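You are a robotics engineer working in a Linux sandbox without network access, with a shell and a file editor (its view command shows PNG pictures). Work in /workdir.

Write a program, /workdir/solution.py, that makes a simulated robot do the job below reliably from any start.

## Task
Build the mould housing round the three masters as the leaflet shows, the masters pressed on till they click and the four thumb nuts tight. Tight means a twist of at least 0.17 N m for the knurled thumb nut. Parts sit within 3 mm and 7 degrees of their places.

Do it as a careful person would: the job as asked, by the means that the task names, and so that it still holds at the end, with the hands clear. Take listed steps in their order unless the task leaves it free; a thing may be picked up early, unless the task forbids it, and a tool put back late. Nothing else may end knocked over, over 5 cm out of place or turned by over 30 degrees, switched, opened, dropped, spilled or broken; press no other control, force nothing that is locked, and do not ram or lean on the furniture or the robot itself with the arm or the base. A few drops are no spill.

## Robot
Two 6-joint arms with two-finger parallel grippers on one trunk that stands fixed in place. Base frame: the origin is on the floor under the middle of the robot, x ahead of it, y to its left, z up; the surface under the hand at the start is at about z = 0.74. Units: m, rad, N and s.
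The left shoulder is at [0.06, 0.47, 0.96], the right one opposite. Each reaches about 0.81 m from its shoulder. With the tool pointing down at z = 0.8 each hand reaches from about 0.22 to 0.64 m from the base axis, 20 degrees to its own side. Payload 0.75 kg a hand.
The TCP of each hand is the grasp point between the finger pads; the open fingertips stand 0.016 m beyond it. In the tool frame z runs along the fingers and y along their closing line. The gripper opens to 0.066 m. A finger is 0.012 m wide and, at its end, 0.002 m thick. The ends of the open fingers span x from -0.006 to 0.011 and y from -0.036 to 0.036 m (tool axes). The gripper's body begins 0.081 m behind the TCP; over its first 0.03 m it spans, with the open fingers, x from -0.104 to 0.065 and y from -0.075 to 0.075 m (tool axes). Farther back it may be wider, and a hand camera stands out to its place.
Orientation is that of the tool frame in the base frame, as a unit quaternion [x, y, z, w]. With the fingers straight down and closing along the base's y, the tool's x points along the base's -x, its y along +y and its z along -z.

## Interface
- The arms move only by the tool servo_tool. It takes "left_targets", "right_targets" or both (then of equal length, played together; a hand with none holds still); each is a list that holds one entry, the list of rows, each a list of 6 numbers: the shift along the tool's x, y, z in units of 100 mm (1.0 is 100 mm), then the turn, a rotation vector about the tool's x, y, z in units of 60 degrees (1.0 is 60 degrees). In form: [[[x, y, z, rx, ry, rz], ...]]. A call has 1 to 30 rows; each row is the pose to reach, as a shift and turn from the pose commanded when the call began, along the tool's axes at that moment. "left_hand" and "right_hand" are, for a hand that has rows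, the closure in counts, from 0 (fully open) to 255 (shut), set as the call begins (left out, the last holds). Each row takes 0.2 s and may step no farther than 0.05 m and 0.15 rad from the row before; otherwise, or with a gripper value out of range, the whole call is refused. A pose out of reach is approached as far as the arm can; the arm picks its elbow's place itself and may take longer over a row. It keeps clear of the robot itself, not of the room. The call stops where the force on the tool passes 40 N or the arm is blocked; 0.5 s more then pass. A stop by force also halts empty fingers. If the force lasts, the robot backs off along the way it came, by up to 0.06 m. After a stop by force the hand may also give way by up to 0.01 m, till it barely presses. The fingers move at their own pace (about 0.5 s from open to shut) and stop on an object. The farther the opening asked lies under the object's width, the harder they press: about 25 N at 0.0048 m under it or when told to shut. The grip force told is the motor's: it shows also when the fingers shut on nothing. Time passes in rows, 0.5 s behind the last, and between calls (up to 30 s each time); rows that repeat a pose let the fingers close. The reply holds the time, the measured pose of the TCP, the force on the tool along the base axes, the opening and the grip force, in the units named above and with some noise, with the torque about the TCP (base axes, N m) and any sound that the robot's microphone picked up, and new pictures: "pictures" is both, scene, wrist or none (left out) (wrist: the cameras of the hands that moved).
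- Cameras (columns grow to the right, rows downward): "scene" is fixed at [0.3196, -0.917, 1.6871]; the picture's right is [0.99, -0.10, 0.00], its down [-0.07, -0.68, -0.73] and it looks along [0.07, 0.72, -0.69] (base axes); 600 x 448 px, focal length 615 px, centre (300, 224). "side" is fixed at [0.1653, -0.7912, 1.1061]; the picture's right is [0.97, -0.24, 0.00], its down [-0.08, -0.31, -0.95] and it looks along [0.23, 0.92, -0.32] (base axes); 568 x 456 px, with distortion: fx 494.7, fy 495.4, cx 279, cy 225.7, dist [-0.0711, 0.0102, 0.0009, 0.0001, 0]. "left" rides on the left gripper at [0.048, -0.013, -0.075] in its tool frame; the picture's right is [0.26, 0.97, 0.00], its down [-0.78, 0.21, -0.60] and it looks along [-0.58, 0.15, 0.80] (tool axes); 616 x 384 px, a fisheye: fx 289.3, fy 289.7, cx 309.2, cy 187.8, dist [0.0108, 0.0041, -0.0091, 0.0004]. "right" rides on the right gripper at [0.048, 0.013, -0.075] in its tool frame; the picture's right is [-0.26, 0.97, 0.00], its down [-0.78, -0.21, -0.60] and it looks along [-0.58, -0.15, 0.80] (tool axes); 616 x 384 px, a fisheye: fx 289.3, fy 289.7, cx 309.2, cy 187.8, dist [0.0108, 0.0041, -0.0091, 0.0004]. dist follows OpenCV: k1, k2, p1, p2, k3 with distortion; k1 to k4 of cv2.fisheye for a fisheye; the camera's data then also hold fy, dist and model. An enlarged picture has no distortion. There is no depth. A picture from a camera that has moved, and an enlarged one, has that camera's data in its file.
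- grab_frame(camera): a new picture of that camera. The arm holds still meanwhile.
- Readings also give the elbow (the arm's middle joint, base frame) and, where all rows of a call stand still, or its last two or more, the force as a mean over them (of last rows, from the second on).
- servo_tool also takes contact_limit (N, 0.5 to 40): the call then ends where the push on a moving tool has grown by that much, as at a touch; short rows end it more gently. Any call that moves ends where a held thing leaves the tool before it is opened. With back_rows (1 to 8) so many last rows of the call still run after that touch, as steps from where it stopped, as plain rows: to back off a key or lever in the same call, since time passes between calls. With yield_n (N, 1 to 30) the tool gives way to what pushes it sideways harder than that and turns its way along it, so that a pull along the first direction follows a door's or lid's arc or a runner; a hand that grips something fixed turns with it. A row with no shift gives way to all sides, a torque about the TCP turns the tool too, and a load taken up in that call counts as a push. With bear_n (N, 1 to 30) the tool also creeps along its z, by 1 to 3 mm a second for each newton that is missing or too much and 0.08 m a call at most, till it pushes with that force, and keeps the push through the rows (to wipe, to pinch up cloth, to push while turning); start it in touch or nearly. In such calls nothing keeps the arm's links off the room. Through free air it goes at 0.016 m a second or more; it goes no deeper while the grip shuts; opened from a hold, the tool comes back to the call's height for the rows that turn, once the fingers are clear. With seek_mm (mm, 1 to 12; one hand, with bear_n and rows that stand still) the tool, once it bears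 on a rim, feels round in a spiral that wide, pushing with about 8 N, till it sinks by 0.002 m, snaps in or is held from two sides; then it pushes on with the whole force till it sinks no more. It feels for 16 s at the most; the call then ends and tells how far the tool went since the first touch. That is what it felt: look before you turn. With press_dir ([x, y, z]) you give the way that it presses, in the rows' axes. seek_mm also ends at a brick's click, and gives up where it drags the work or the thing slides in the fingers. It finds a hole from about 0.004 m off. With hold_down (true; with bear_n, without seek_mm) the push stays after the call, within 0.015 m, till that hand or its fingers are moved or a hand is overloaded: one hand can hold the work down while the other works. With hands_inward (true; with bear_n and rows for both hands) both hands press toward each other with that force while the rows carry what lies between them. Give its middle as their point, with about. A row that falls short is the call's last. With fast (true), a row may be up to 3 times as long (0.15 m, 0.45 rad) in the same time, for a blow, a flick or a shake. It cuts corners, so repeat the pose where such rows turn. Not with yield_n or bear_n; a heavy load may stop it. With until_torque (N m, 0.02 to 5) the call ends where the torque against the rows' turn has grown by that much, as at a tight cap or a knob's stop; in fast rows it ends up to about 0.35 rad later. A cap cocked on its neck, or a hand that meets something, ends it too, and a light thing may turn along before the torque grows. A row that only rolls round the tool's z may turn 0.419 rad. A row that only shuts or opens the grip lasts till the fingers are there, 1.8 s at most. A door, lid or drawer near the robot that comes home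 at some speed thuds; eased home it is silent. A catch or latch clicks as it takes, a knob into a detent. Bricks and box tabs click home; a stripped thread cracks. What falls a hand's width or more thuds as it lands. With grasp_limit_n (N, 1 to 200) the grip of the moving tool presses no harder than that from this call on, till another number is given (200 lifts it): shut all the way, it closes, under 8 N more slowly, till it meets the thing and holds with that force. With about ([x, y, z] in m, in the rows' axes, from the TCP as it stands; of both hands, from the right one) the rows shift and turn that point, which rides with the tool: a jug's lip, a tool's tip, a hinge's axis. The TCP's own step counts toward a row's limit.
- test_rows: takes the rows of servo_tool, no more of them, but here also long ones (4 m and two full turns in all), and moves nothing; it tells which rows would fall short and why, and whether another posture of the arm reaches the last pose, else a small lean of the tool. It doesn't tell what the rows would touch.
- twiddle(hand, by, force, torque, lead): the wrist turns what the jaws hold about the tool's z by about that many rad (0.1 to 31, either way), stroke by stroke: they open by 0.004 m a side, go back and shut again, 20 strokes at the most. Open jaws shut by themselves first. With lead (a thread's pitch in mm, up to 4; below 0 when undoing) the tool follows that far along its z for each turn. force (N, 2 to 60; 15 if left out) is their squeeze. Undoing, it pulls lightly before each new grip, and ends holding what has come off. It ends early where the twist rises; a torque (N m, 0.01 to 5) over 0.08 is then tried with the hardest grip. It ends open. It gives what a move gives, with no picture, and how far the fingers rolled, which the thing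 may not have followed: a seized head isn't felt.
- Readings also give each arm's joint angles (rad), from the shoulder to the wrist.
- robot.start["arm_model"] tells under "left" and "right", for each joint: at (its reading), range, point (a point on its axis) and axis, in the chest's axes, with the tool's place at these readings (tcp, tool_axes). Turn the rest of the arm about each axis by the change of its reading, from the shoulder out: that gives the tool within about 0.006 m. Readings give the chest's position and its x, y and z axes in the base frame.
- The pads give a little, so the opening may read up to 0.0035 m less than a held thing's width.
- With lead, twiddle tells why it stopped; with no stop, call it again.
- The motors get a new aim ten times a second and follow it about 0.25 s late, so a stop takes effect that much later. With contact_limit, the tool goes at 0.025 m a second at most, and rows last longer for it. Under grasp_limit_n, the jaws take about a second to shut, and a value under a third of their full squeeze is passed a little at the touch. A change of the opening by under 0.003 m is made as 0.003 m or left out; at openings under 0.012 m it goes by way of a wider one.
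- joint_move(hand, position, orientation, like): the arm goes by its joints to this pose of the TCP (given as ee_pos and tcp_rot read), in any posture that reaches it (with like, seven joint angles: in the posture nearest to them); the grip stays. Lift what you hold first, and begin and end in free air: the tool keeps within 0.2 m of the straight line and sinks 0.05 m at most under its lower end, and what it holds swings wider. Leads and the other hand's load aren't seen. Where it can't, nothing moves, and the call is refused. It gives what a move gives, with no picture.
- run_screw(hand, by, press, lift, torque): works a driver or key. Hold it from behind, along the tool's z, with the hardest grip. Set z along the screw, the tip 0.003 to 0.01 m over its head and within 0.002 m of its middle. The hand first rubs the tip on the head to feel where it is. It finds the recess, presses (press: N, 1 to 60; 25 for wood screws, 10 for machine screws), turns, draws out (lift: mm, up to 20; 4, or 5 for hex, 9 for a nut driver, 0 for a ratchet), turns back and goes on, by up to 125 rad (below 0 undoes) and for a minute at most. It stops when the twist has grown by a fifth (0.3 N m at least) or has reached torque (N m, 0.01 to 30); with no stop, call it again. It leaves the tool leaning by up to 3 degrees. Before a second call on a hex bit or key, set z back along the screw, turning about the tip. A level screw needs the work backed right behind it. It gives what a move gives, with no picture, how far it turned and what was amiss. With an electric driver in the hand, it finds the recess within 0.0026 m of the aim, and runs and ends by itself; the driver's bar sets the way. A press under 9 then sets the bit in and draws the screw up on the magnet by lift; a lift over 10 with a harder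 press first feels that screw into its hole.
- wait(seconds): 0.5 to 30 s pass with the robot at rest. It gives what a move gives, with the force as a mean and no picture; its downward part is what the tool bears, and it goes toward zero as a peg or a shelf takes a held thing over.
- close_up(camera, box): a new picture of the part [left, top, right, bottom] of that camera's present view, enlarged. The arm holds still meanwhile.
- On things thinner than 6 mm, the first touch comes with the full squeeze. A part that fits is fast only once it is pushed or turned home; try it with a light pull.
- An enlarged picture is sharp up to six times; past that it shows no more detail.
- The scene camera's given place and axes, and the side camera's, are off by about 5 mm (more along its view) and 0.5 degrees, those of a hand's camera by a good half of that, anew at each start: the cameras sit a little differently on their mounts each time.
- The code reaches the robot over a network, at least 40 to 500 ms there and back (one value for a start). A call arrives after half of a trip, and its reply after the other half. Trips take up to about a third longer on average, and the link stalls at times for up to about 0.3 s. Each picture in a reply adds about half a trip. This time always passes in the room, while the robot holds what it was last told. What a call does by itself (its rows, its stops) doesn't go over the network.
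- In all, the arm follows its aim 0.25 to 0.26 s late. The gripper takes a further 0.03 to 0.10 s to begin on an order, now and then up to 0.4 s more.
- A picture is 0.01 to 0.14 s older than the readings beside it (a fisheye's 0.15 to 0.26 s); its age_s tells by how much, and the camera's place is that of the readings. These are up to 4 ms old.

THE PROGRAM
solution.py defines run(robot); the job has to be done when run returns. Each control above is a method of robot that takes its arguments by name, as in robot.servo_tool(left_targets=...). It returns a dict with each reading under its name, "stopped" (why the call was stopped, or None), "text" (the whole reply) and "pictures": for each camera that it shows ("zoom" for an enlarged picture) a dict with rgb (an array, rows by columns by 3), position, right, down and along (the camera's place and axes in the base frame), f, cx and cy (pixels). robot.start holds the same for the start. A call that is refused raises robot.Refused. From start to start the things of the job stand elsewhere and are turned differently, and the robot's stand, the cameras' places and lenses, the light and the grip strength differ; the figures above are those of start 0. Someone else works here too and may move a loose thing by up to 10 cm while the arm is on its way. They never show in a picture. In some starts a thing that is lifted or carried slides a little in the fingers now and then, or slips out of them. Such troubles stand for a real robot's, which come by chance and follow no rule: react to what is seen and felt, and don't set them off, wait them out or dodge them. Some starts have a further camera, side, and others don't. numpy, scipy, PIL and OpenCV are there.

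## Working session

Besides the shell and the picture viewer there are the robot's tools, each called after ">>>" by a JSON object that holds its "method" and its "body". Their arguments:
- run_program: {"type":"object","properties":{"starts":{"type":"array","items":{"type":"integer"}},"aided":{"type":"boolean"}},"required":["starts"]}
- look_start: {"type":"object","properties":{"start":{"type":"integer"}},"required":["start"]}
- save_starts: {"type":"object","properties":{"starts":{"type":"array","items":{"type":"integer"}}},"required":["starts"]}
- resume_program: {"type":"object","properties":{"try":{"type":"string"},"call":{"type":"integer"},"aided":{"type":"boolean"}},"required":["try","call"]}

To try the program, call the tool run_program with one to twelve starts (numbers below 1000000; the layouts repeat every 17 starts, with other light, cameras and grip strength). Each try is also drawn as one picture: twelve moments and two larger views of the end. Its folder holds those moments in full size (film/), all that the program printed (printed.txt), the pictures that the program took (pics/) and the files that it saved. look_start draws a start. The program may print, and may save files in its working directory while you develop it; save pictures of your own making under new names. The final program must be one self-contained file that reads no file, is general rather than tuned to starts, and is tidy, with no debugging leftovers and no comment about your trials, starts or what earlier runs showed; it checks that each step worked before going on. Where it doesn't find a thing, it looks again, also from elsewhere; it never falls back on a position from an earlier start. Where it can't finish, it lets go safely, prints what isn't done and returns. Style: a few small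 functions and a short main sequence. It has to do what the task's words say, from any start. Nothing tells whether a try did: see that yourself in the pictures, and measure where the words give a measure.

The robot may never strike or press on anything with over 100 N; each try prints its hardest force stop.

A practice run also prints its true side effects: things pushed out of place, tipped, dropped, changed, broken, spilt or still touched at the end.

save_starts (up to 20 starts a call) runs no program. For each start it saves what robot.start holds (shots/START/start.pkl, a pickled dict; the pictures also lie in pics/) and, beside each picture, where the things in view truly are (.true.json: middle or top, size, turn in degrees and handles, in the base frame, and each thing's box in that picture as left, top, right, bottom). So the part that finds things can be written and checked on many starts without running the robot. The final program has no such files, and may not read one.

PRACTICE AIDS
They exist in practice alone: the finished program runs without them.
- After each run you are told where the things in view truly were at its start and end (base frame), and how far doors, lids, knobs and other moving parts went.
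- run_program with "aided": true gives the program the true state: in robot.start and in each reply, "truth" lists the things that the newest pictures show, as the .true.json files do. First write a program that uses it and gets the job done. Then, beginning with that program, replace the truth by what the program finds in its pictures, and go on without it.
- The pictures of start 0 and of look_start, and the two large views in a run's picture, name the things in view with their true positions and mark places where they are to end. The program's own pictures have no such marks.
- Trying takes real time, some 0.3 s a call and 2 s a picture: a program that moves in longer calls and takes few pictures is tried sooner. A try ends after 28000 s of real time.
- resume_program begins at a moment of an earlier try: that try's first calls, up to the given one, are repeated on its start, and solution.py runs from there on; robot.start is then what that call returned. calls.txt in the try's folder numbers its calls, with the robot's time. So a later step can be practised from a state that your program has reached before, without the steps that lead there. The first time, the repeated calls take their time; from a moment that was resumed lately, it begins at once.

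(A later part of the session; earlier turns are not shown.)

```bash
cd /workdir; cat src/k_nuts.py src/m_main.py
```

```text
# ---------------------------------------------------------------- screwing the nuts down

PITCH, NUT_OPENING, TURN = 0.8 * MM, 38 * MM, 2 * np.pi
TIGHT, WRIST_FRICTION, HOLD_DOWN = 0.17, 0.11, 16
ON_FRAME, ON_RIM = [(0, 72, 54)], [(-12, 86, 3), (12, 86, 3), (-56, 20, 3), (-56, 42, 3)]


def longest_run(flags):
    edges = np.flatnonzero(np.diff(np.r_[0, flags, 0])).reshape(-1, 2)
    return slice(*max(edges, key=np.ptp, default=(0, 0)))


def stroke_arc(bench, arm, thing, step=2.5 * DEG):
    """The best clockwise sweep of grasps round a nut's axis: the first grasp, from the nut's middle, and the angle."""
    relief, options = bench.relief(thing), []
    seated = shift(*thing.T[:2, 3], the_frame(bench).T[2, 3] + FRAME.half[2] + NUT.half[2])
    for grasp, _, _ in grasps(0, [(0, 0, 0.5)], (0, 15, 25, 35, 42, 48, 54)):
        lean = round(np.arccos(min(-grasp[2, 2], 1)) / DEG)
        arc = rot_z(-np.arange(0, 2 * TURN, step)) @ grasp @ shift(0 if lean else 3 * MM)
        joints = arm.joints(seated @ arc)
        fine = (arm.slack(seated @ arc) > 0.04) & (arm.slack(shift(z=25 * MM) @ seated @ arc) > 0)
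        fine[1:] &= abs(np.diff(joints, axis=0)).max(1) < 3.3 * step
        fine[fine] = relief.room(shift(z=-1.5 * MM) @ seated @ arc[fine], hand_points(19)) == 3
        for elbow, worth in ((0.55, 0.5), (0.65, 0.75), (0.8, 1)) if lean else ((0.6, 1),):
            run = longest_run(fine & (joints[:, 2] > elbow))
            spare = max(run.stop - run.start - 1 - int(168 * DEG / step), 0)
            span = (run.stop - run.start - 1 - spare) * step
            options.append((worth * span * np.exp(-lean / 60), arc[run.start + spare // 2], span))
    _, first, span = best_of(options)
    if span < 15 * DEG:
        raise Trouble("the " + arm.name + " hand cannot turn the nut")
    return first, span


def holding_poses(bench, arm):
    """Where the shut hand may press, and at what cost: on the plate's rim, or on the frame once a nut clamps that."""
    frame, clamped = the_frame(bench), any(slot.done for slot in bench.slots if slot.kind is NUT)
    points = apply(bench.plate, np.multiply(ON_FRAME if clamped else ON_RIM, (MM, MM * arm.side, MM)))
    relief, hand = bench.relief() if clamped else bench.relief(frame), hand_points(0)
    poses, costs = map(np.concatenate, zip(*(prodding(arm, relief, point, (15, 30, 38, 45, 55)) for point in points)))
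    poses, costs = poses[np.isfinite(costs)], costs[np.isfinite(costs)]
    clearance = FRAME.shape.distance(apply(inv(frame.T) @ poses, hand[hand[:, 2] < -10 * MM])).min(1)
    room = np.minimum(relief.room(shift(z=-15 * MM) @ poses, hand[hand[:, 2] < -65 * MM]), relief.room(poses @ shift(z=-40 * MM), hand))
    clear = (clearance > 4 * MM) & (room > 1)
    return poses[clear], (costs + 15 * MM / clearance)[clear]


def hold_down(bench, arm, sweep):
    """Press the housing onto the board with the shut fingers, clear of the other hand's sweep."""
    poses, costs = holding_poses(bench, arm)
    spare = np.min([hand_gap(T, 19, poses) for T in sweep], 0, initial=60 * MM) - 20 * MM
    if not (spare > 0).any():
        raise Trouble("the " + arm.name + " hand cannot hold the housing down")
    goal = poses[np.argmin(costs + 30 * MM / np.maximum(spare, 1e-9))]
    approach = Approach(arm, goal, axis=-goal[:3, 2])
    travel(bench, arm, goal @ shift(z=-40 * MM), 0)
    approach.swoop(10 * MM)
    approach.line_up(2 * MM, 3)
    approach.swoop(0)
    for rows in 4, 2:
        approach.push(min(arm.load - HOLD_DOWN, 0) * UP, rows)
    debug_step(approach, "hold %s" % v6(inv(bench.plate) @ arm.tool @ pose(FINGERTIP))[:3])
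    if arm.load < HOLD_DOWN / 2 or apply(goal - arm.tool, FINGERTIP)[2] > 9 * MM:
        raise Trouble("the " + arm.name + " hand misses the housing")
    return approach


class Strokes:
    """One hand at a nut on its stud: it grips, turns along an arc, lets go and goes back."""

    def __init__(self, bench, arm, slot):
        self.bench, self.arm, self.slot, self.thing = bench, arm, slot, slot.thing
        self.thing.T = pose(self.thing.T[:3, 3])
        self.first, self.span = stroke_arc(bench, arm, slot.thing)
        self.at, self.count, self.idle = self.span / 2, 0, [WRIST_FRICTION] * 2
        self.pace = np.clip(5 / max(np.hypot(*self.first[:2, 2]), 0.1), 7.6, 23) * DEG

    def pose(self, at):
        return pose(self.thing.T[:3, 3]) @ rot_z(-at) @ self.first

    def look(self):
        if not sight(self.bench, self.arm, self.thing, doubt((2.5, 2.5, 0.7), (0.3, 0.3, 0.01))):
            raise Trouble("the nut is not seen on its stud")

    def arrive(self):
        look_at_slot(self.bench, self.arm, self.slot)
        self.look()
        approach = Approach(self.arm, self.pose(self.at))
        approach.swoop(10 * MM)
        approach.sink(0.5 * MM, 4 * MM)

    def move(self, end, opening=None, press=0.0):
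        """Go to a place on the arc, aiming lower by press; if the grip is to change, the fingers first get time for that."""
        stops = np.linspace(self.at, end, int(abs(end - self.at) / self.pace) + 2)
        fast, self.at = abs(stops[1] - stops[0]) > 8 * DEG, end
        stops = np.r_[stops[:1].repeat(0 if opening is None else 2), stops[1:]]
        poses = shift(z=-press * np.minimum(np.arange(len(stops)) / 3, 1)) @ self.pose(stops)
        if not self.arm.follow(poses, opening, free=bool(opening), fast=fast):
            raise Trouble("the " + self.arm.name + " arm was stopped at the nut")

    def regrip(self):
        """Open and go back to the arc's start, once more if the arm does not settle at the nut's height there."""
        for _ in range(3):
            self.move(0, NUT_OPENING)
            if self.count % max(round(TURN / self.span), 2) == 0:
                self.look()
            approach, self.count = Approach(self.arm, self.pose(0)), self.count + 1
            debug_step(approach, "regrip")
            if approach.height < -3 * MM:
                approach.climb(-2.5 * MM, 4 * MM)
            if approach.height > 2.5 * MM:
                approach.sink(1.5 * MM, 2 * MM)
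            approach.line_up(2 * MM, 2)
            if abs(approach.height) < 3.5 * MM:
                break
            self.move(min(self.span, 30 * DEG), NUT_OPENING)
        else:
            self.move(0, NUT_OPENING)

    def stroke(self, angle):
        """Go on along the arc with the nut in the fingers, by an angle at the most; gives how far."""
        for _ in range(4):
            if not self.count or self.at > self.span - 4 * DEG or Approach(self.arm, self.pose(self.at)).stray > 4.5 * MM:
                self.regrip()
            start = self.at
            self.move(min(start + angle, self.span), None if start else 0, 2 * MM * (self.slot.turned < 0.8 * TURN))
            if self.arm.width > 19 * MM:
                return self.at - start
            self.count = 0
        raise Trouble("the " + self.arm.name + " hand keeps losing the nut")

    def turn(self, angle):
        """Turn the nut on; gives the twist that then works against the turn, beyond the friction of the joints."""
        angle = self.stroke(angle)
        self.slot.turned += angle
        self.thing.T = shift(z=-angle * PITCH / TURN * (self.slot.turned < 6 * TURN)) @ self.thing.T
        moment = self.arm.reply[self.arm.name + "_moment"][2]
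        if self.slot.turned < 5 * TURN:
            self.idle.append(moment)
        debug_turn(self)
        return moment - np.median(self.idle)

    def tighten(self):
        """Whole strokes while the nut is far from the frame, shorter ones then, and small ones once it bears."""
        while self.slot.turned + self.span < 5.3 * TURN:
            self.turn(self.span)
        twists, efforts, limit = [], 0, max(self.slot.turned, 5 * TURN) + 4 * TURN
        while self.slot.turned < limit and efforts < 60:
            bears = max(twists[-7:], default=0) > 0.09
            twists.append(self.turn((9 if bears else 43) * DEG))
            efforts += bears
            wanted = TIGHT + 0.07 * np.clip(1.5 - efforts / 20, 0, 1)
            if twists[-1] >= wanted and max(twists[:-1], default=0) >= wanted - 0.04:
                debug_wrench(self, twists)
                return
        raise Trouble("the nut does not get tight")

    def leave(self):
        self.arm.follow(self.arm.tool[None], NUT_OPENING, 2)
        Approach(self.arm, self.arm.tool).swoop(25 * MM)


def screw_down(bench, slot):
    """With the other hand holding the housing, run a nut down and tighten it."""
    arm = bench.arms[int(slot.T[1, 3] < 0)]
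    strokes = Strokes(bench, arm, slot)
    park(bench, bench.other(arm))
    travel(bench, arm, shift(z=25 * MM) @ strokes.pose(strokes.at), NUT_OPENING)
    holder = hold_down(bench, bench.other(arm), strokes.pose(np.linspace(0, strokes.span, 16)))
    strokes.arrive()
    strokes.tighten()
    strokes.leave()
    strokes.look()
    holder.ease()
    holder.swoop(40 * MM)


# ---------------------------------------------------------------- the job

def get_ready(bench):
    """Find the base plate, calibrate both arms on it and find all the parts."""
    left, right = bench.arms
    park(bench, right)
    bench.calibration = Calibration(bench.arms, find_plate(bench, left))
    bench.board = bench.plate = bench.calibration.plate
    for arm in bench.arms:
        park(bench, bench.other(arm))
        calibrate(bench, arm)
    take_stock(bench)


def loose(bench, kind):
    return [thing for thing in bench.things if thing.kind is kind and thing.slot is None]


def fit_between_posts(bench, slot):
    """Set a wall's slot midway between its two posts as they truly stand."""
    posts = apply(inv(bench.plate), [thing.T[:3, 3] for thing in bench.things if thing.kind is POST])
    ends = apply(slot.T, np.outer((1, -1), (0, slot.kind.half[1], 0)))
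    a, b = posts[np.linalg.norm(posts - ends[:, None], axis=2).argmin(1)]
    slot.T = shift(*(a + b)[:2] / 2, slot.T[2, 3]) @ rot_z(np.arctan2(*(a - b)[1::-1]) - np.pi / 2)


def move_aside(bench, thing):
    """Lay a part down somewhere else, where it is in nobody's way and easy to take."""
    plan = Plan(bench, thing, next(slot for slot in bench.slots[::-1] if slot.kind is thing.kind), detour=True)
    cost, arm, *grasp = plan.first_grasp()
    debug_plan(thing, cost, arm, *grasp)
    if cost < np.inf and pick(bench, arm, thing, *grasp):
        put_down(bench, arm, plan.next_move(arm)[1])
    return cost < np.inf


def fetch_early(bench):
    """Bring forward the parts that the growing housing would shut off from the hands."""
    for thing in loose(bench, POST) + loose(bench, NUT):
        if thing.T[0, 3] < bench.plate[0, 3] - 0.06 or gap(thing.T, bench.plate)[0] > 0.2:
            continue
        last = max(k for k, slot in enumerate(bench.slots) if slot.kind is thing.kind)
        to_come = [Thing(slot.kind, bench.plate @ slot.T) for slot in bench.slots[:last] if slot.thing is None]
        now, later = (pick_costs(bench, bench.relief(thing, also=also), thing).min() for also in ([], to_come))
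        if later > now + 3:
            move_aside(bench, thing)


def make_room(bench, thing):
    """Move aside the loose neighbour that is most in the way of grasping a part; tells whether there was one."""
    near = [t for t in bench.things if t is not thing and t.slot is None and t.kind.topple and gap(t.T, thing.T)[0] < 0.15]
    near.sort(key=lambda t: -np.isfinite(pick_costs(bench, bench.relief(thing, t), thing)).sum())
    return any(move_aside(bench, t) for t in near[:2])


def carry(bench, thing, slot):
    """Take a part into its slot, gripping it anew on the way as often as it takes; gives the last approach."""
    for _ in range(9):
        if not any(arm.held for arm in bench.arms):
            plan = Plan(bench, thing, slot)
            cost, arm, *grasp = plan.first_grasp()
            debug_plan(thing, cost, arm, *grasp)
            if cost == np.inf and make_room(bench, thing):
                continue
            if cost == np.inf:
                break
            if not pick(bench, arm, thing, *grasp):
                continue
        move, goal = plan.next_move(arm)
        debug_move(arm, move, goal)
        if move == "seat":
            return insert(bench, arm, slot, goal)
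        if move == "pass":
            arm = hand_over(bench, arm, *goal)
        else:
            put_down(bench, arm, goal)
    raise Trouble("no way is found to take the " + thing.kind.name + " to its place")


def seat(bench, slot):
    """Put a part into its slot, let it go and see that it stays."""
    if not loose(bench, slot.kind):
        raise Trouble("no " + slot.kind.name + " is found")
    fetch_early(bench)
    things = loose(bench, slot.kind)
    thing = things[0] if len(things) == 1 else min(things, key=lambda thing: Plan(bench, thing, slot).first_grasp()[0])
    approach, slot.turned = carry(bench, thing, slot), 0
    if slot.kind in MASTERS:
        push_till_click(bench, approach, 24)
    let_go(bench, approach.arm)
    look_at_slot(bench, approach.arm, slot)
    seats = bench.plate @ slot.T @ thing.kind.likes
    thing.T = seats[gap(seats, thing.T)[1].argmin()]
    least = GOOD_MATCH + 0.07 * (slot.kind in WALLS)
    seen = sight(bench, approach.arm, thing, doubt((1.2, 1.2, 0.8), (0.3, 0.3, 2)), least=least) and sits(bench, thing, slot)
    if not seen and not (slot.kind in MASTERS and clicked(bench)):
        raise Trouble("the " + slot.kind.name + " is not seen in its place")
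    return thing


def fill(bench, slot):
    """One line of the leaflet: the part in its place and, if it is to be, pressed on or screwed tight."""
    if slot.kind in WALLS:
        fit_between_posts(bench, slot)
    slot.thing = next((thing for thing in loose(bench, slot.kind) if sits(bench, thing, slot)), None) or seat(bench, slot)
    slot.thing.slot = slot
    if slot.kind in MASTERS and not clicked(bench):
        press_home(bench, slot.thing)
        if not clicked(bench):
            raise Trouble("the " + slot.kind.name + " does not click")
    if slot.kind is NUT:
        screw_down(bench, slot)
    slot.done = True


def set_aside(bench, arm):
    """Leave what a hand still holds in the slot that it has reached, or else on the nearest free place."""
    thing = arm.held
    thing.T = arm.tool @ arm.hold
    if any(sits(bench, thing, slot) for slot in bench.slots if slot.kind is thing.kind):
        return let_go(bench, arm)
    Approach(arm, arm.tool).climb(25 * MM)
    relief, level = bench.relief(thing), settled(bench, thing.kind, arm.tool @ arm.hold)
    level = pose((0, 0, level[2, 3] - apply(level, thing.kind.shape.corners)[:, 2].min()), level[:3, :3])
    poses = (free_spots(bench, relief)[:, None] @ rot_z(np.arange(24) * 15 * DEG) @ level).reshape(-1, 4, 4)
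    costs = strain(arm, relief, poses @ inv(arm.hold), arm.width) + 9 * (relief.room(shift(z=MM) @ poses, thing.kind.shape.skin(4 * MM)) < 3)
    put_down(bench, arm, poses[costs.argmin()])


def free_hands(bench):
    """Let go of everything safely and take both hands out of the way."""
    for arm in sorted(bench.arms, key=lambda arm: -arm.width):
        if arm.holding:
            with contextlib.suppress(Trouble):
                set_aside(bench, arm)
        arm.held = None
        if gap(arm.tool, rest_pose(arm))[0] > 0.03:
            arm.grip(min(arm.width + 14 * MM, OPENING) if arm.width > MM else 0)
            arm.follow(arm.way(arm.tool, raised(arm, arm.tool, 0.06), 10 * MM), free=False)
    for arm in sorted(bench.arms, key=lambda arm: -arm.tool[2, 3]):
        park(bench, arm)


def persist(bench, step, *arguments, tries=7):
    """Do a step; after a mishap free the hands, look at everything anew and try again."""
    for arm in bench.arms:
        arm.unlucky.clear()
    for attempt in range(tries):
        try:
            if attempt:
                free_hands(bench)
            if attempt and not bench.blind:
                take_stock(bench)
            return step(bench, *arguments)
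        except (Trouble, bench.robot.Refused) as trouble:
            print("Mishap:", trouble)
            for arm in bench.arms:
                arm.unlucky.append(arm.tool)
            debug_trouble(bench)
    raise Trouble("too many mishaps")


def run(robot):
    bench = Bench(robot)
    try:
        persist(bench, get_ready, tries=3)
        for slot in bench.slots:
            persist(bench, fill, slot)
    except Trouble:
        print("Not done:", ", ".join(slot.kind.name for slot in bench.slots if not slot.done))
    with contextlib.suppress(Trouble):
        persist(bench, free_hands, tries=2)
```

```bash
cd /workdir; cat exp/lib.py; cat exp/q1.py; cat mk.sh mkx.sh
```

```text
import pickle, time, os, traceback
np.set_printoptions(precision=1,suppress=True,linewidth=200)
KINDS={'egg':EGG,'cone':CONE,'crystal':CRYSTAL,'post':POST,'long':LONG_WALL,'short':SHORT_WALL,'frame':FRAME,'nut':NUT}
def v6(T): return to_vector(T)*([1000]*3+[1/DEG]*3)
class Counted:
    def __init__(s,robot,n=0): s.r,s.n,s.start,s.Refused=robot,n,robot.start,robot.Refused; s.t=robot.start['time']; s.truth=None
    def __getattr__(s,k):
        f=getattr(s.r,k)
        def g(**kw):
            s.n+=1; r=f(**kw); s.t=r.get('time',s.t)
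            if r.get('stopped'): log('   STOP',k,r['stopped'],[l for l in r['text'].split('\n') if not l.startswith(('left_','right_','chest','time','left joints','right joints'))])
            for l in r['text'].split('\n'):
                if l.startswith('heard'): log('   ',l)
            return r
        return g
BENCH=[None]; _init=Bench.__init__
def init(self,robot): _init(self,robot); BENCH[0]=self
Bench.__init__=init
ROB=[None]; LOG=open('log.txt','w',buffering=1)
def log(*a): print('[%d %.0f]'%(ROB[0].n,ROB[0].t),*a,file=LOG)
def save_state(bench,slots,f):
    pickle.dump(dict(n=bench.robot.n,plate=bench.plate,droop=[a.droop for a in bench.arms],mounts=[(a.mount,a.bias) for a in bench.arms],cal=(bench.calibration.x,bench.calibration.eyes,bench.calibration.sightings),arms=[(a.errors,a.eye,a.aim,a.hold,bench.things.index(a.held) if a.held else None) for a in bench.arms],
      things=[(t.kind.name,t.T,None if t.slot is None else slots.index(t.slot)) for t in bench.things],slots=[(s.T,s.done) for s in slots],pics={k:v for k,v in bench.robot.start['pictures'].items() if k in('left','right')}),open(f,'wb'))
def load_state(robot,f):
    S=pickle.load(open(f,'rb')); robot.start['pictures']=S['pics']; robot.n=S.get('n',0); b=Bench(robot); b.blind=False; slots=b.slots
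    b.calibration=Calibration(b.arms,np.eye(4)); b.calibration.x,b.calibration.eyes,b.calibration.sightings=S['cal']
    b.board=b.calibration.plate; b.plate=S.get('plate',b.board)
    for s,(T,d) in zip(slots,S.get('slots',[])): s.T,s.done=T,d
    for a,d in zip(b.arms,S.get('droop',[])): a.droop=d
    for a,d in zip(b.arms,S.get('mounts',[])): a.mount,a.bias=d
    for n,T,sl in S['things']:
        t=Thing([k for k in KINDS.values() if k.name==n][0],T); b.things.append(t)
        if sl is not None: t.slot=slots[sl]; slots[sl].thing=t
    for a,(e,eye,aim,hold,k) in zip(b.arms,S['arms']): a.errors,a.eye,a.aim,a.hold=e,eye,aim,hold; a.held=None if k is None else b.things[k]; a.adrift=False
    return b,slots
NS=[0]
def snap(view,items=(),tag=''):
    im=view.rgb[...,::-1].copy()
    for k,(shape,T) in enumerate(items):
        e,at,n=visible_edges(view,shape,T,[x for x in items if x[1] is not T],limit=1500)
        for p in at: cv2.circle(im,(int(p[0]*16),int(p[1]*16)),10,[(255,0,255),(0,255,255),(255,255,0)][k%3],-1,cv2.LINE_AA,4)
    cv2.putText(im,tag,(5,18),0,.6,(0,0,255),2); NS[0]+=1; cv2.imwrite('s%03d.jpg'%NS[0],im)
def rel(bench,T):
    R=inv(bench.board)@T; return np.r_[R[:3,3]*1000,np.arccos(np.clip(R[2,2],-1,1))/DEG,np.arctan2(*(R[1::-1,2] if abs(R[2,2])<.9 else R[1::-1,0]))/DEG]
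def err(arm,T): return np.r_[(arm.tool[:3,3]-T[:3,3])*1000,v6(arm.tool@inv(T))[3:]]
def truth(bench,thing):
    tr=bench.robot.grab_frame(camera='scene').get('truth') or []
    key=[n for n,v in KINDS.items() if v is thing.kind][0]; c=[t for t in tr if key in t['name']]
    if not c: return None
    P=np.round((bench.board[:3,3]-(.47,.04,.763))/.05)*.05+(.47,.04,.763)
    t=min(c,key=lambda t:np.linalg.norm(t['centre']-P-rel(bench,thing.T)[:3]*MM))
    return np.r_[(t['centre']-P)*1000,t['tilt'],t['yaw']]
OBS=[]
def keep(view): return {k:v for k,v in vars(view).items() if k not in('screens','slopes')}
def debug_fit(bench,arm,view,thing,fit):
    tag='%d %s %s'%(NS[0]+1,thing.kind.name,'held' if arm.held is thing else '')
    snap(view,[(thing.kind.shape,fit.T)],tag); log('  ',tag,'fit',rel(bench,fit.T),'sup %.2f'%fit.support,fit.count,'change',v6(inv(thing.T)@fit.T))
    pickle.dump(dict(kind=thing.kind.name,T=fit.T,T0=thing.T,held=arm.held is thing,view=keep(view),width=arm.width,tool=arm.tool,plate=bench.plate,things=[(t.kind.name,t.T) for t in bench.things if t is not thing],board=bench.board),open('o%03d.pkl'%NS[0],'wb'))
def debug_plate(bench,view,fit,covers,shape):
    sc=view.screens; view.screens=sc+covers; snap(view,[(shape,fit.T)],'%d plate'%(NS[0]+1)); view.screens=sc; log('  ',NS[0],'plate' if shape is PLATE else 'byframe',rel(bench,fit.T),'sup %.2f'%fit.support,fit.count)
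def debug_step(ap,tag): (steplog if tag=='regrip' else log)('    %s h %.1f stray %.2f load %.1f w %.1f'%(tag,ap.height*1000,ap.stray*1000,ap.arm.load,ap.arm.width*1000))
STEPS=open('steps.txt','w',buffering=1)
def steplog(s): print('[%d]'%ROB[0].n,s,file=STEPS)
_step=Approach.step
def step(self,rise,gain=.6):
    _step(self,rise,gain); a=self.arm; steplog('%s dz %.1f h %.1f miss %s rot %s load %.1f w %.1f'%(a.name[0],rise*1000,self.height*1000,(apply(a.tool,self.focus)-apply(self.goal,self.focus))[:2]*1000,v6(a.tool@inv(self.goal))[3:],a.load,a.width*1000))
Approach.step=step
def debug_turn(s):
    a=s.arm; r=a.reply; M=np.array(r[a.name+'_moment']); o=s.bench.other(a).name
    steplog('   turn %.0f at %.0f %s Mv %.2f w %.1f ff %.0f F %s hold %.0f'%(s.slot.turned/DEG,s.at/DEG,err(a,s.pose(s.at)),M[2],a.width*1000,r[a.name+'_finger_force'],np.array(r[a.name+'_force']),r[o+'_force'][2]))
def debug_wrench(s,tw): log('   TIGHT idle %.3f:'%np.median(s.idle),' '.join('%.0f'%(100*t) for t in tw),'turned %.0f'%(s.slot.turned/DEG),s.arm.name,'span %.0f'%(s.span/DEG),'lean %.0f'%(np.arccos(min(-s.first[2,2],1))/DEG))
def debug_stock(bench,survey):
    log('STOCK',len(survey.views),'views; missing',[(k.name,missing(bench,k)) for k in KIT if missing(bench,k)],'cpu %.0f'%time.process_time())
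    log('   '+'; '.join('%s %s'%(t.kind.name,rel(bench,t.T).round().astype(int).tolist()) for t in bench.things if t.slot is None))
    pickle.dump(dict(views=[keep(w)|dict(tool=w.screens[0][1]) for w in survey.views],board=bench.board,plate=bench.plate,things=[(t.kind.name,t.T,t.slot is not None) for t in bench.things]),open('survey%d.pkl'%bench.robot.n,'wb'))
def debug_plan(thing,cost,arm,skew,like,number): log(' plan',thing.kind.name,rel(BENCH[0],thing.T).round(),'skew %.0f'%(skew/DEG) if skew else '','cost %.1f'%cost,arm.name,'angle %.0f w %.0f'%(np.arccos(-thing.kind.grasps[number][2,2])/DEG,thing.kind.widths[number]/MM),'cpu %.0f'%time.process_time())
def debug_move(arm,move,goal): goal=goal[0] if move=='pass' else goal; log('  ',move,arm.name,'lean %.0f'%(np.arccos(np.clip(-(goal@inv(arm.hold))[2,2],-1,1))/DEG),v6(goal)[:3])
def debug_trouble(bench):
    log('TROUBLE',' < '.join('%s:%d'%(f.name,f.lineno) for f in traceback.extract_tb(sys.exc_info()[2])[::-1]),sys.exc_info()[1]); TROUBLES.append(1)
    if len(TROUBLES)>MAXTROUBLE: raise SystemError('enough')
import sys
TROUBLES=[]; MAXTROUBLE=8; RESUME=None; LAST=99
def run(robot):
    robot=ROB[0]=Counted(robot); k=-1
    try:
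        if RESUME: bench,slots=load_state(robot,'/workdir/runs/'+RESUME.replace('#',os.getcwd().split('start')[-1].split('_')[0].split('/')[0]))
        else:
            bench=Bench(robot); slots=bench.slots; persist(bench,get_ready,tries=3); C=bench.calibration; log('plate',v6(bench.plate),'res %.2f'%np.std(C.misses(C.x)[31:]))
        for k,slot in enumerate(slots):
            if k>LAST: break
            if slot.done: continue
            save_state(bench,slots,'state%d.pkl'%k); log('=== slot',k,slot.kind.name)
            persist(bench,fill,slot)
        save_state(bench,slots,'state%d.pkl'%(k+(k<=LAST)))
        persist(bench,free_hands,tries=2); log('DONE'); print('DONE')
    except (Trouble,SystemError) as e:
        log('GAVE UP',e); print('GAVE UP at',k)
        with contextlib.suppress(Trouble): free_hands(bench)
    print('calls',robot.n,'time %.0f'%robot.t,'cpu %.0f'%time.process_time())

def nut_truth(bench,arm,thing):
    r=bench.robot.grab_frame(camera='scene'); tr=[t for t in (r.get('truth') or []) if 'nut' in t['name']]
    if not tr or min(np.linalg.norm(t['centre']-thing.T[:3,3]) for t in tr)>.03:
        r=bench.robot.grab_frame(camera=arm.name); tr=[t for t in (r.get('truth') or []) if 'nut' in t['name']]
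    if not tr: return None
    t=min(tr,key=lambda t:np.linalg.norm(t['centre']-thing.T[:3,3])); return t['centre'],'tilt',t['tilt'],'yaw',t['yaw'],t.get('foot_top_z')
def probe_all(approach):
    arm=approach.arm; bench=BENCH[0]; goal=approach.goal; thing=arm.held
    for off in OFFS:
        a=Approach(arm,shift(off[0]*MM,off[1]*MM)@goal,approach.points); n0=ROB[0].n
        a.climb(3.2*MM,2.5*MM); h0=a.height; a.line_up(.5*MM)
        rec=[]; st=a.step
        def step(rise,gain=.6):
            if rise>0:
                thing.T=arm.tool@arm.hold; log('  PROBE',off,'from %.1f'%(h0*1000),'h %.2f load %.1f'%(a.height*1000,arm.load),'at',(apply(arm.tool,a.focus)-apply(goal,a.focus))[:2]*1000,'calls',ROB[0].n-n0,nut_truth(bench,arm,thing),'|',' '.join(rec[-7:]))
            st(rise,gain); rec.append('%.1f/%.1f/%.0f'%(a.height*1000,a.stray*1000,arm.load))
        a.step=step; free=a.sink(-4.3*MM,1.5*MM,.8*MM); a.step=st
        log('     after: free',free,'h %.2f load %.1f'%(a.height*1000,arm.load))
    return True
onto_stud=probe_all
_turn=Strokes.turn
def turn_logged(self,angle):
    t=_turn(self,angle)
    if self.slot.turned>4.4*TURN: log('   T %.0f at %.0f twist %.2f w %.1f'%(self.slot.turned/DEG,self.at/DEG,t,self.arm.width*1000),nut_truth(self.bench,self.arm,self.thing))
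    return t
Strokes.turn=turn_logged
_tighten=Strokes.tighten
def tighten_more(self):
    _tighten(self)
    for k in range(EXTRA): self.turn(9*DEG)
Strokes.tighten=tighten_more
#!/bin/bash
# ./mk.sh ["python statements appended"]
cd /workdir; cat src/[a-p]*.py exp/lib.py > solution.py; echo "$1" >> solution.py; python3 -m py_compile solution.py && echo built
#!/bin/bash
# ./mkx.sh exp/file.py ["python statements appended"]
cd /workdir; cat src/[a-p]*.py exp/lib.py $1 > solution.py; echo "$2" >> solution.py; python3 -m py_compile solution.py && echo built
```

```bash
cd /workdir; cat build.sh; echo ----; cat /tmp/h.py; echo ----; cat dev/o.py; echo ----; cat dev/t_w.py; echo ----; cat dev/t_fake.py; echo; echo ----; cat dev/rel.py; ls runs | tail -20
```

```text
#!/bin/bash
cat "$@" > /workdir/solution.py
python3 -m py_compile /workdir/solution.py && echo built
----
__name__='x'; exec(open('/workdir/dev/t_w.py').read())
np.set_printoptions(precision=0)
for P in [(.47,.04),(.52,.14),(.52,.04),(.47,.09),(.57,.09),(.573,.08)]:
    b=Bench(R); b.blind=False; b.board=b.plate=shift(*P,.763)
    b.things=[Thing(s.kind,b.plate@s.T) for s in b.slots[:12]]
    for t,s in zip(b.things,b.slots): t.slot=s; s.done=True
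    for s in b.slots[12:]:
        t=Thing(NUT,b.plate@s.T); b.things.append(t); s.thing=t; t.slot=s; t0=time.time()
        arm=b.arms[int(s.T[1,3]<0)]; h=b.other(arm); st=Strokes(b,arm,s); sweep=st.pose(np.linspace(0,st.span,16))
        poses,costs=holding_poses(b,h); spare=np.min([hand_gap(T,19,poses) for T in sweep],0,initial=.06)-.02
        k=np.argmin(costs+.03/np.maximum(spare,1e-9)); T=poses[k]; hp=hand_points(0); fr=the_frame(b)
        pts=apply(inv(b.plate)@T,hp); low=pts[pts[:,2].argmin()]
        print(P,s.T[:2,3]*1000,'span %.0f lean %.0f'%(st.span/DEG,np.arccos(min(1,-st.first[2,2]))/DEG),'| n',len(poses),(spare>0).sum(),'tip',apply(inv(b.plate)@T,FINGERTIP)*1000,'low',low*1000,'lean %.0f'%(np.arccos(-T[2,2])/DEG),'head %.0f'%(np.arctan2(T[1,2],T[0,2])/DEG),'armhead %.0f'%(np.arctan2(*(T[:3,3]-h.shoulder)[1::-1])/DEG),'cam %.1f'%T[2,0],'cost %.1f spare %.0f clr %.0f'%(costs[k],spare[k]*1000,FRAME.shape.distance(apply(inv(fr.T)@T,hp[hp[:,2]<-.01])).min()*1000),'back room',b.relief().room((T@shift(z=-.04))[None],hp),'sl %.2f'%h.slack(T@shift(z=-.04)),'%.1fs'%(time.time()-t0))
        t.T=shift(z=-.0046)@t.T; s.done=True
----
exec(open('/workdir/dev/sv.py').read())
def obs(run,n):
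    o=pickle.load(open('/workdir/runs/%s/o%03d.pkl'%(run,n),'rb')); o['v']=mkview(dict(o['view'],tool=o['tool'],width=o['width'])); o['k']=[k for k in KIT if k.name==o['kind']][0]; return o
def bench_for(B,P=None):
    b=Bench.__new__(Bench); b.board=B; b.plate=B if P is None else P; b.things=[]; b.arms=[]; b.blind=False; return b
def survey(f):
    D=pickle.load(open('/workdir/runs/'+f,'rb')); b=bench_for(D['board'],D['plate']); S=Survey(b); S.add([mkview(d) for d in D['views']]); return b,S,D
def rel(B,T):
    R=inv(B)@T; return np.r_[R[:3,3]*1000,np.arccos(np.clip(R[2,2],-1,1))/DEG,np.arctan2(*(R[1::-1,2] if abs(R[2,2])<.9 else R[1::-1,0]))/DEG]
----
exec(open('/workdir/dev/t_seq.py').read().split("if __name__")[0])
np.set_printoptions(precision=2,suppress=True,linewidth=200)
def loadb(f):
    S=pickle.load(open('/workdir/runs/'+f,'rb')); b=Bench(R); b.blind=False
    x=S['cal'][0]; b.board=pose(x[:3])@rot_z(x[3]); b.plate=S['plate']
    for s,(T,d) in zip(b.slots,S['slots']): s.T,s.done=T,d
    for n,T,sl in S['things']:
        t=Thing(K[n],T); b.things.append(t)
        if sl is not None: t.slot=b.slots[sl]; b.slots[sl].thing=t
    for a,(e,eye,aim,hold,k) in zip(b.arms,S['arms']): a.errors,a.eye=e,eye; a.reply=dict(a.reply)
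    return b
if __name__=='__main__':
    b=loadb('030_start44/state7.pkl'); print(b.board[:3,3],[a.errors*([1/DEG]*6+[1000]*3) for a in b.arms])
    for t in b.things:
        if t.slot is None: print(t.kind.name,rel(b,t.T))
    for t in loose(b,LONG_WALL):
        P=Plan(b,t,b.slots[7]); c=pick_costs(b,P.relief,t); print(rel(b,t.T),'pick',c.min((1,2,3)),'direct',P.direct.min(1),P.first_grasp()[0])
        print(c[1].min((0,1))[:91].reshape(5,13)); print(P.direct[0][:65].reshape(5,13))
----
"""kinematic fake robot: catches Python errors and estimates sim time"""
__name__='x'
exec(open('/workdir/dev/sv.py').read())
import time
L=pickle.load(open('/workdir/out/layouts.pkl','rb')); K={k.name:k for k in KIT}
class Fake:
    class Refused(Exception): pass
    def __init__(s):
        s.start=pickle.load(open('/workdir/shots/5/start.pkl','rb')); s.r={k:v for k,v in s.start.items() if k!='pictures'}; s.r['text']=''; s.r['stopped']=None; s.t=0; s.n=0; s.grip={}
        s.T={n:pose(s.r[n+'_ee_pos'],Rotation.from_quat(s.r[n+'_tcp_rot']).as_matrix()) for n in('left','right')}
    def out(s):
        for n in s.T:
            T=s.T[n]; a=s.b.arms[n=='right']; q=backward(a.shoulder,T); reach=np.hypot(*(T[:3,3]-HAND*T[:3,2]-a.shoulder)[:2]); T=forward(a.shoulder,q-(WEIGHT[0]+reach*WEIGHT[1]))
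            s.r[n+'_force']=[0,0,0]
            if s.r[n+'_width']<.001 and s.pressing:
                lo=s.b.plate[2,3]+(.051 if s.b.slots[12].done else 0)+.004-apply(T,FINGERTIP)[2]
                if lo>0: T=shift(z=lo)@T; s.r[n+'_force']=[0,0,22]
            s.r[n+'_ee_pos']=T[:3,3]; s.r[n+'_tcp_rot']=Rotation.from_matrix(T[:3,:3]).as_quat(); s.r[n+'_moment']=[0,0,.11+np.clip((s.slot.turned/DEG-2150)*.002,0,.3)+np.random.randn()*.02]
        s.n+=1; s.r['text']='heard: snap'; return dict(s.r)
    def servo_tool(s,fast=False,**kw):
        for n in s.T:
            if n+'_targets' in kw:
                rows=np.array(kw[n+'_targets'][0])*np.repeat([.1,np.pi/3],3); P=np.r_[[np.eye(4)],from_vector(rows)]; d,a=gap(P[:-1],P[1:])
                assert len(rows)<=30 and d.max()<.05*(1+2*fast) and a.max()<.15*(1+2*fast),(d,a); assert (np.linalg.norm(np.diff(rows[:,3:],axis=0),axis=1)<1).all(),'wrap'
                s.T[n]=s.T[n]@P[-1]; s.t+=.2*len(rows)+.8
            if n+'_hand' in kw: s.r[n+'_width']=max(.066*(1-kw[n+'_hand']/255),s.grip.get(n,0))
        return s.out()
    def joint_move(s,hand,position,orientation,like): s.T[hand]=pose(position,Rotation.from_quat(orientation).as_matrix()); return s.out()
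g['v6']=to_vector
for name in 'fit step plate turn wrench stock plan move trouble'.split(): g['debug_'+name]=lambda *a:0
_pick,_close,_hd,_lg,_tight=pick,close_on,hold_down,let_go,Strokes.tighten
def close_on(arm,thing,like,number): arm.robot.grip[arm.name]=thing.kind.widths[number]-.0015; _close(arm,thing,like,number); arm.robot.grip[arm.name]=0
def hold_down(b,arm,sweep): b.robot.pressing=True; return _hd(b,arm,sweep)
def tighten(s):
    r=s.arm.robot; r.grip[s.arm.name]=.0221; t=r.t; _tight(s); r.grip[s.arm.name]=0; r.pressing=False; print('   nut',s.arm.name,'span %.0f pace %.0f turned %.0f time %.0f'%(s.span/DEG,s.pace/DEG,s.slot.turned/DEG,r.t-t))
Strokes.tighten=tighten
_unv=unveiling
def unveiling(arm,T,p): U=_unv(arm,T,p); print('   unveil %.0f'%(gap(T,U)[0]*1000),end=''); return U
_sink=Approach.sink
Approach.sink=lambda s,level,*a:_sink(s,max(level,0),*a) and level!=-4.3*MM
g.update(fit_pose=lambda *a,**k:Fit(0,0),sight=lambda *a,**k:True,look_at_slot=lambda *a:0,close_on=close_on,hold_down=hold_down,unveiling=unveiling)
for s in map(int,sys.argv[1:]):
    r=Fake(); b=r.b=Bench(r); r.pressing=False; B=pose(np.round((L[s][0][:3,3]-(.47,.04,.763))/.05)*.05+(.47,.04,.763)); b.board=b.plate=B; b.blind=False; b.things=[Thing(K[n],B@inv(L[s][0])@T) for n,T in L[s][1]]
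    if s==1: t=[t for t in b.things if t.kind is SHORT_WALL][0]; t.T=b.board@shift(-.12,-.05,-.01)@rot_y(np.pi/2)
    r.slot=b.slots[0]; b.things,keep=[],b.things; free_hands(b); b.things=keep
    for k,slot in enumerate(b.slots):
        r.slot=slot
        try: fill(b,slot)
        except Trouble as e: print(s,k,'TROUBLE',e); raise
        if k in(11,15): print(s,'slot',k,'calls',r.n,'time %.0f'%r.t,flush=True)
    free_hands(b)

----
"""Digest of nut releases: python3 dev/rel.py RUN [full]"""
import sys,re,glob,os
import numpy as np
rows=[]
for run in sys.argv[1].split(','):
  for d in sorted(glob.glob('runs/%s_start*'%run)):
    L=open(d+'/log.txt').read().split('\n'); S={}
    for l in open(d+'/steps.txt'):
        m=re.match(r'\[(\d+)\] ([lr]) dz (\S+) h (\S+) miss \[(.*?)\] rot \[(.*?)\] load (\S+) w (\S+)',l)
        if m: S[int(m[1])]=(m[2],float(m[3]),float(m[4]),np.array(m[5].split(),float),np.array(m[6].split(),float),float(m[7]),float(m[8]))
    slot=None
    for i,l in enumerate(L):
        m=re.search(r'=== slot (\d+)',l)
        if m: slot=int(m[1])
        m=re.search(r' seat (\w+) lean (\d+)',l)
        if m: lean=int(m[2])
        m=re.match(r'\[(\d+) .*gate',l)
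        if m: gate=int(m[1])
        m=re.match(r'\[(\d+) .* end h',l)
        if m and slot>=12:
            end=int(m[1]); nxt=[x for x in L[i+1:i+6] if 'nut' in x or 'gate' in x]
            if not nxt or 'held' in nxt[0]: res='retry'
            else:
                j=L.index(nxt[0]); res='BAD' if 'TROUBLE' in L[j+1] else 'ok'
                sup=re.search(r'sup (\S+)',nxt[0]); res+=' %s'%(sup and sup[1])
            seq=[(k,)+S[k] for k in range(gate+1,end+8) if k in S]
            rows.append((d[5:],slot,lean,gate,end,res,seq))
if __name__=='__main__':
  for d,slot,lean,gate,end,res,seq in rows:
    pre=[s for s in seq if s[0]<=end]; post=[s for s in seq if s[0]>end]
    low=min(pre,key=lambda s:s[3])
    print('%-13s %d ln%2d %4d n%2d %-8s hmin %4.1f'%(d,slot,lean,end,end-gate,res,low[3]),'|',' '.join('%.1f/%.1f/%.0f'%(s[3],np.hypot(*s[4]),s[6]) for s in pre[-6:]),'| tilt %.1f'%np.hypot(*pre[-1][5][:2]),'w',pre[-1][7])
033_start76
033_start77
033_start78
033_start81
033_start82
033_start84
034_start81
035_start100
035_start101
035_start85
035_start87
035_start88
035_start90
035_start92
035_start95
035_start96
035_start97
035_start98
035_start99
036_start95
```

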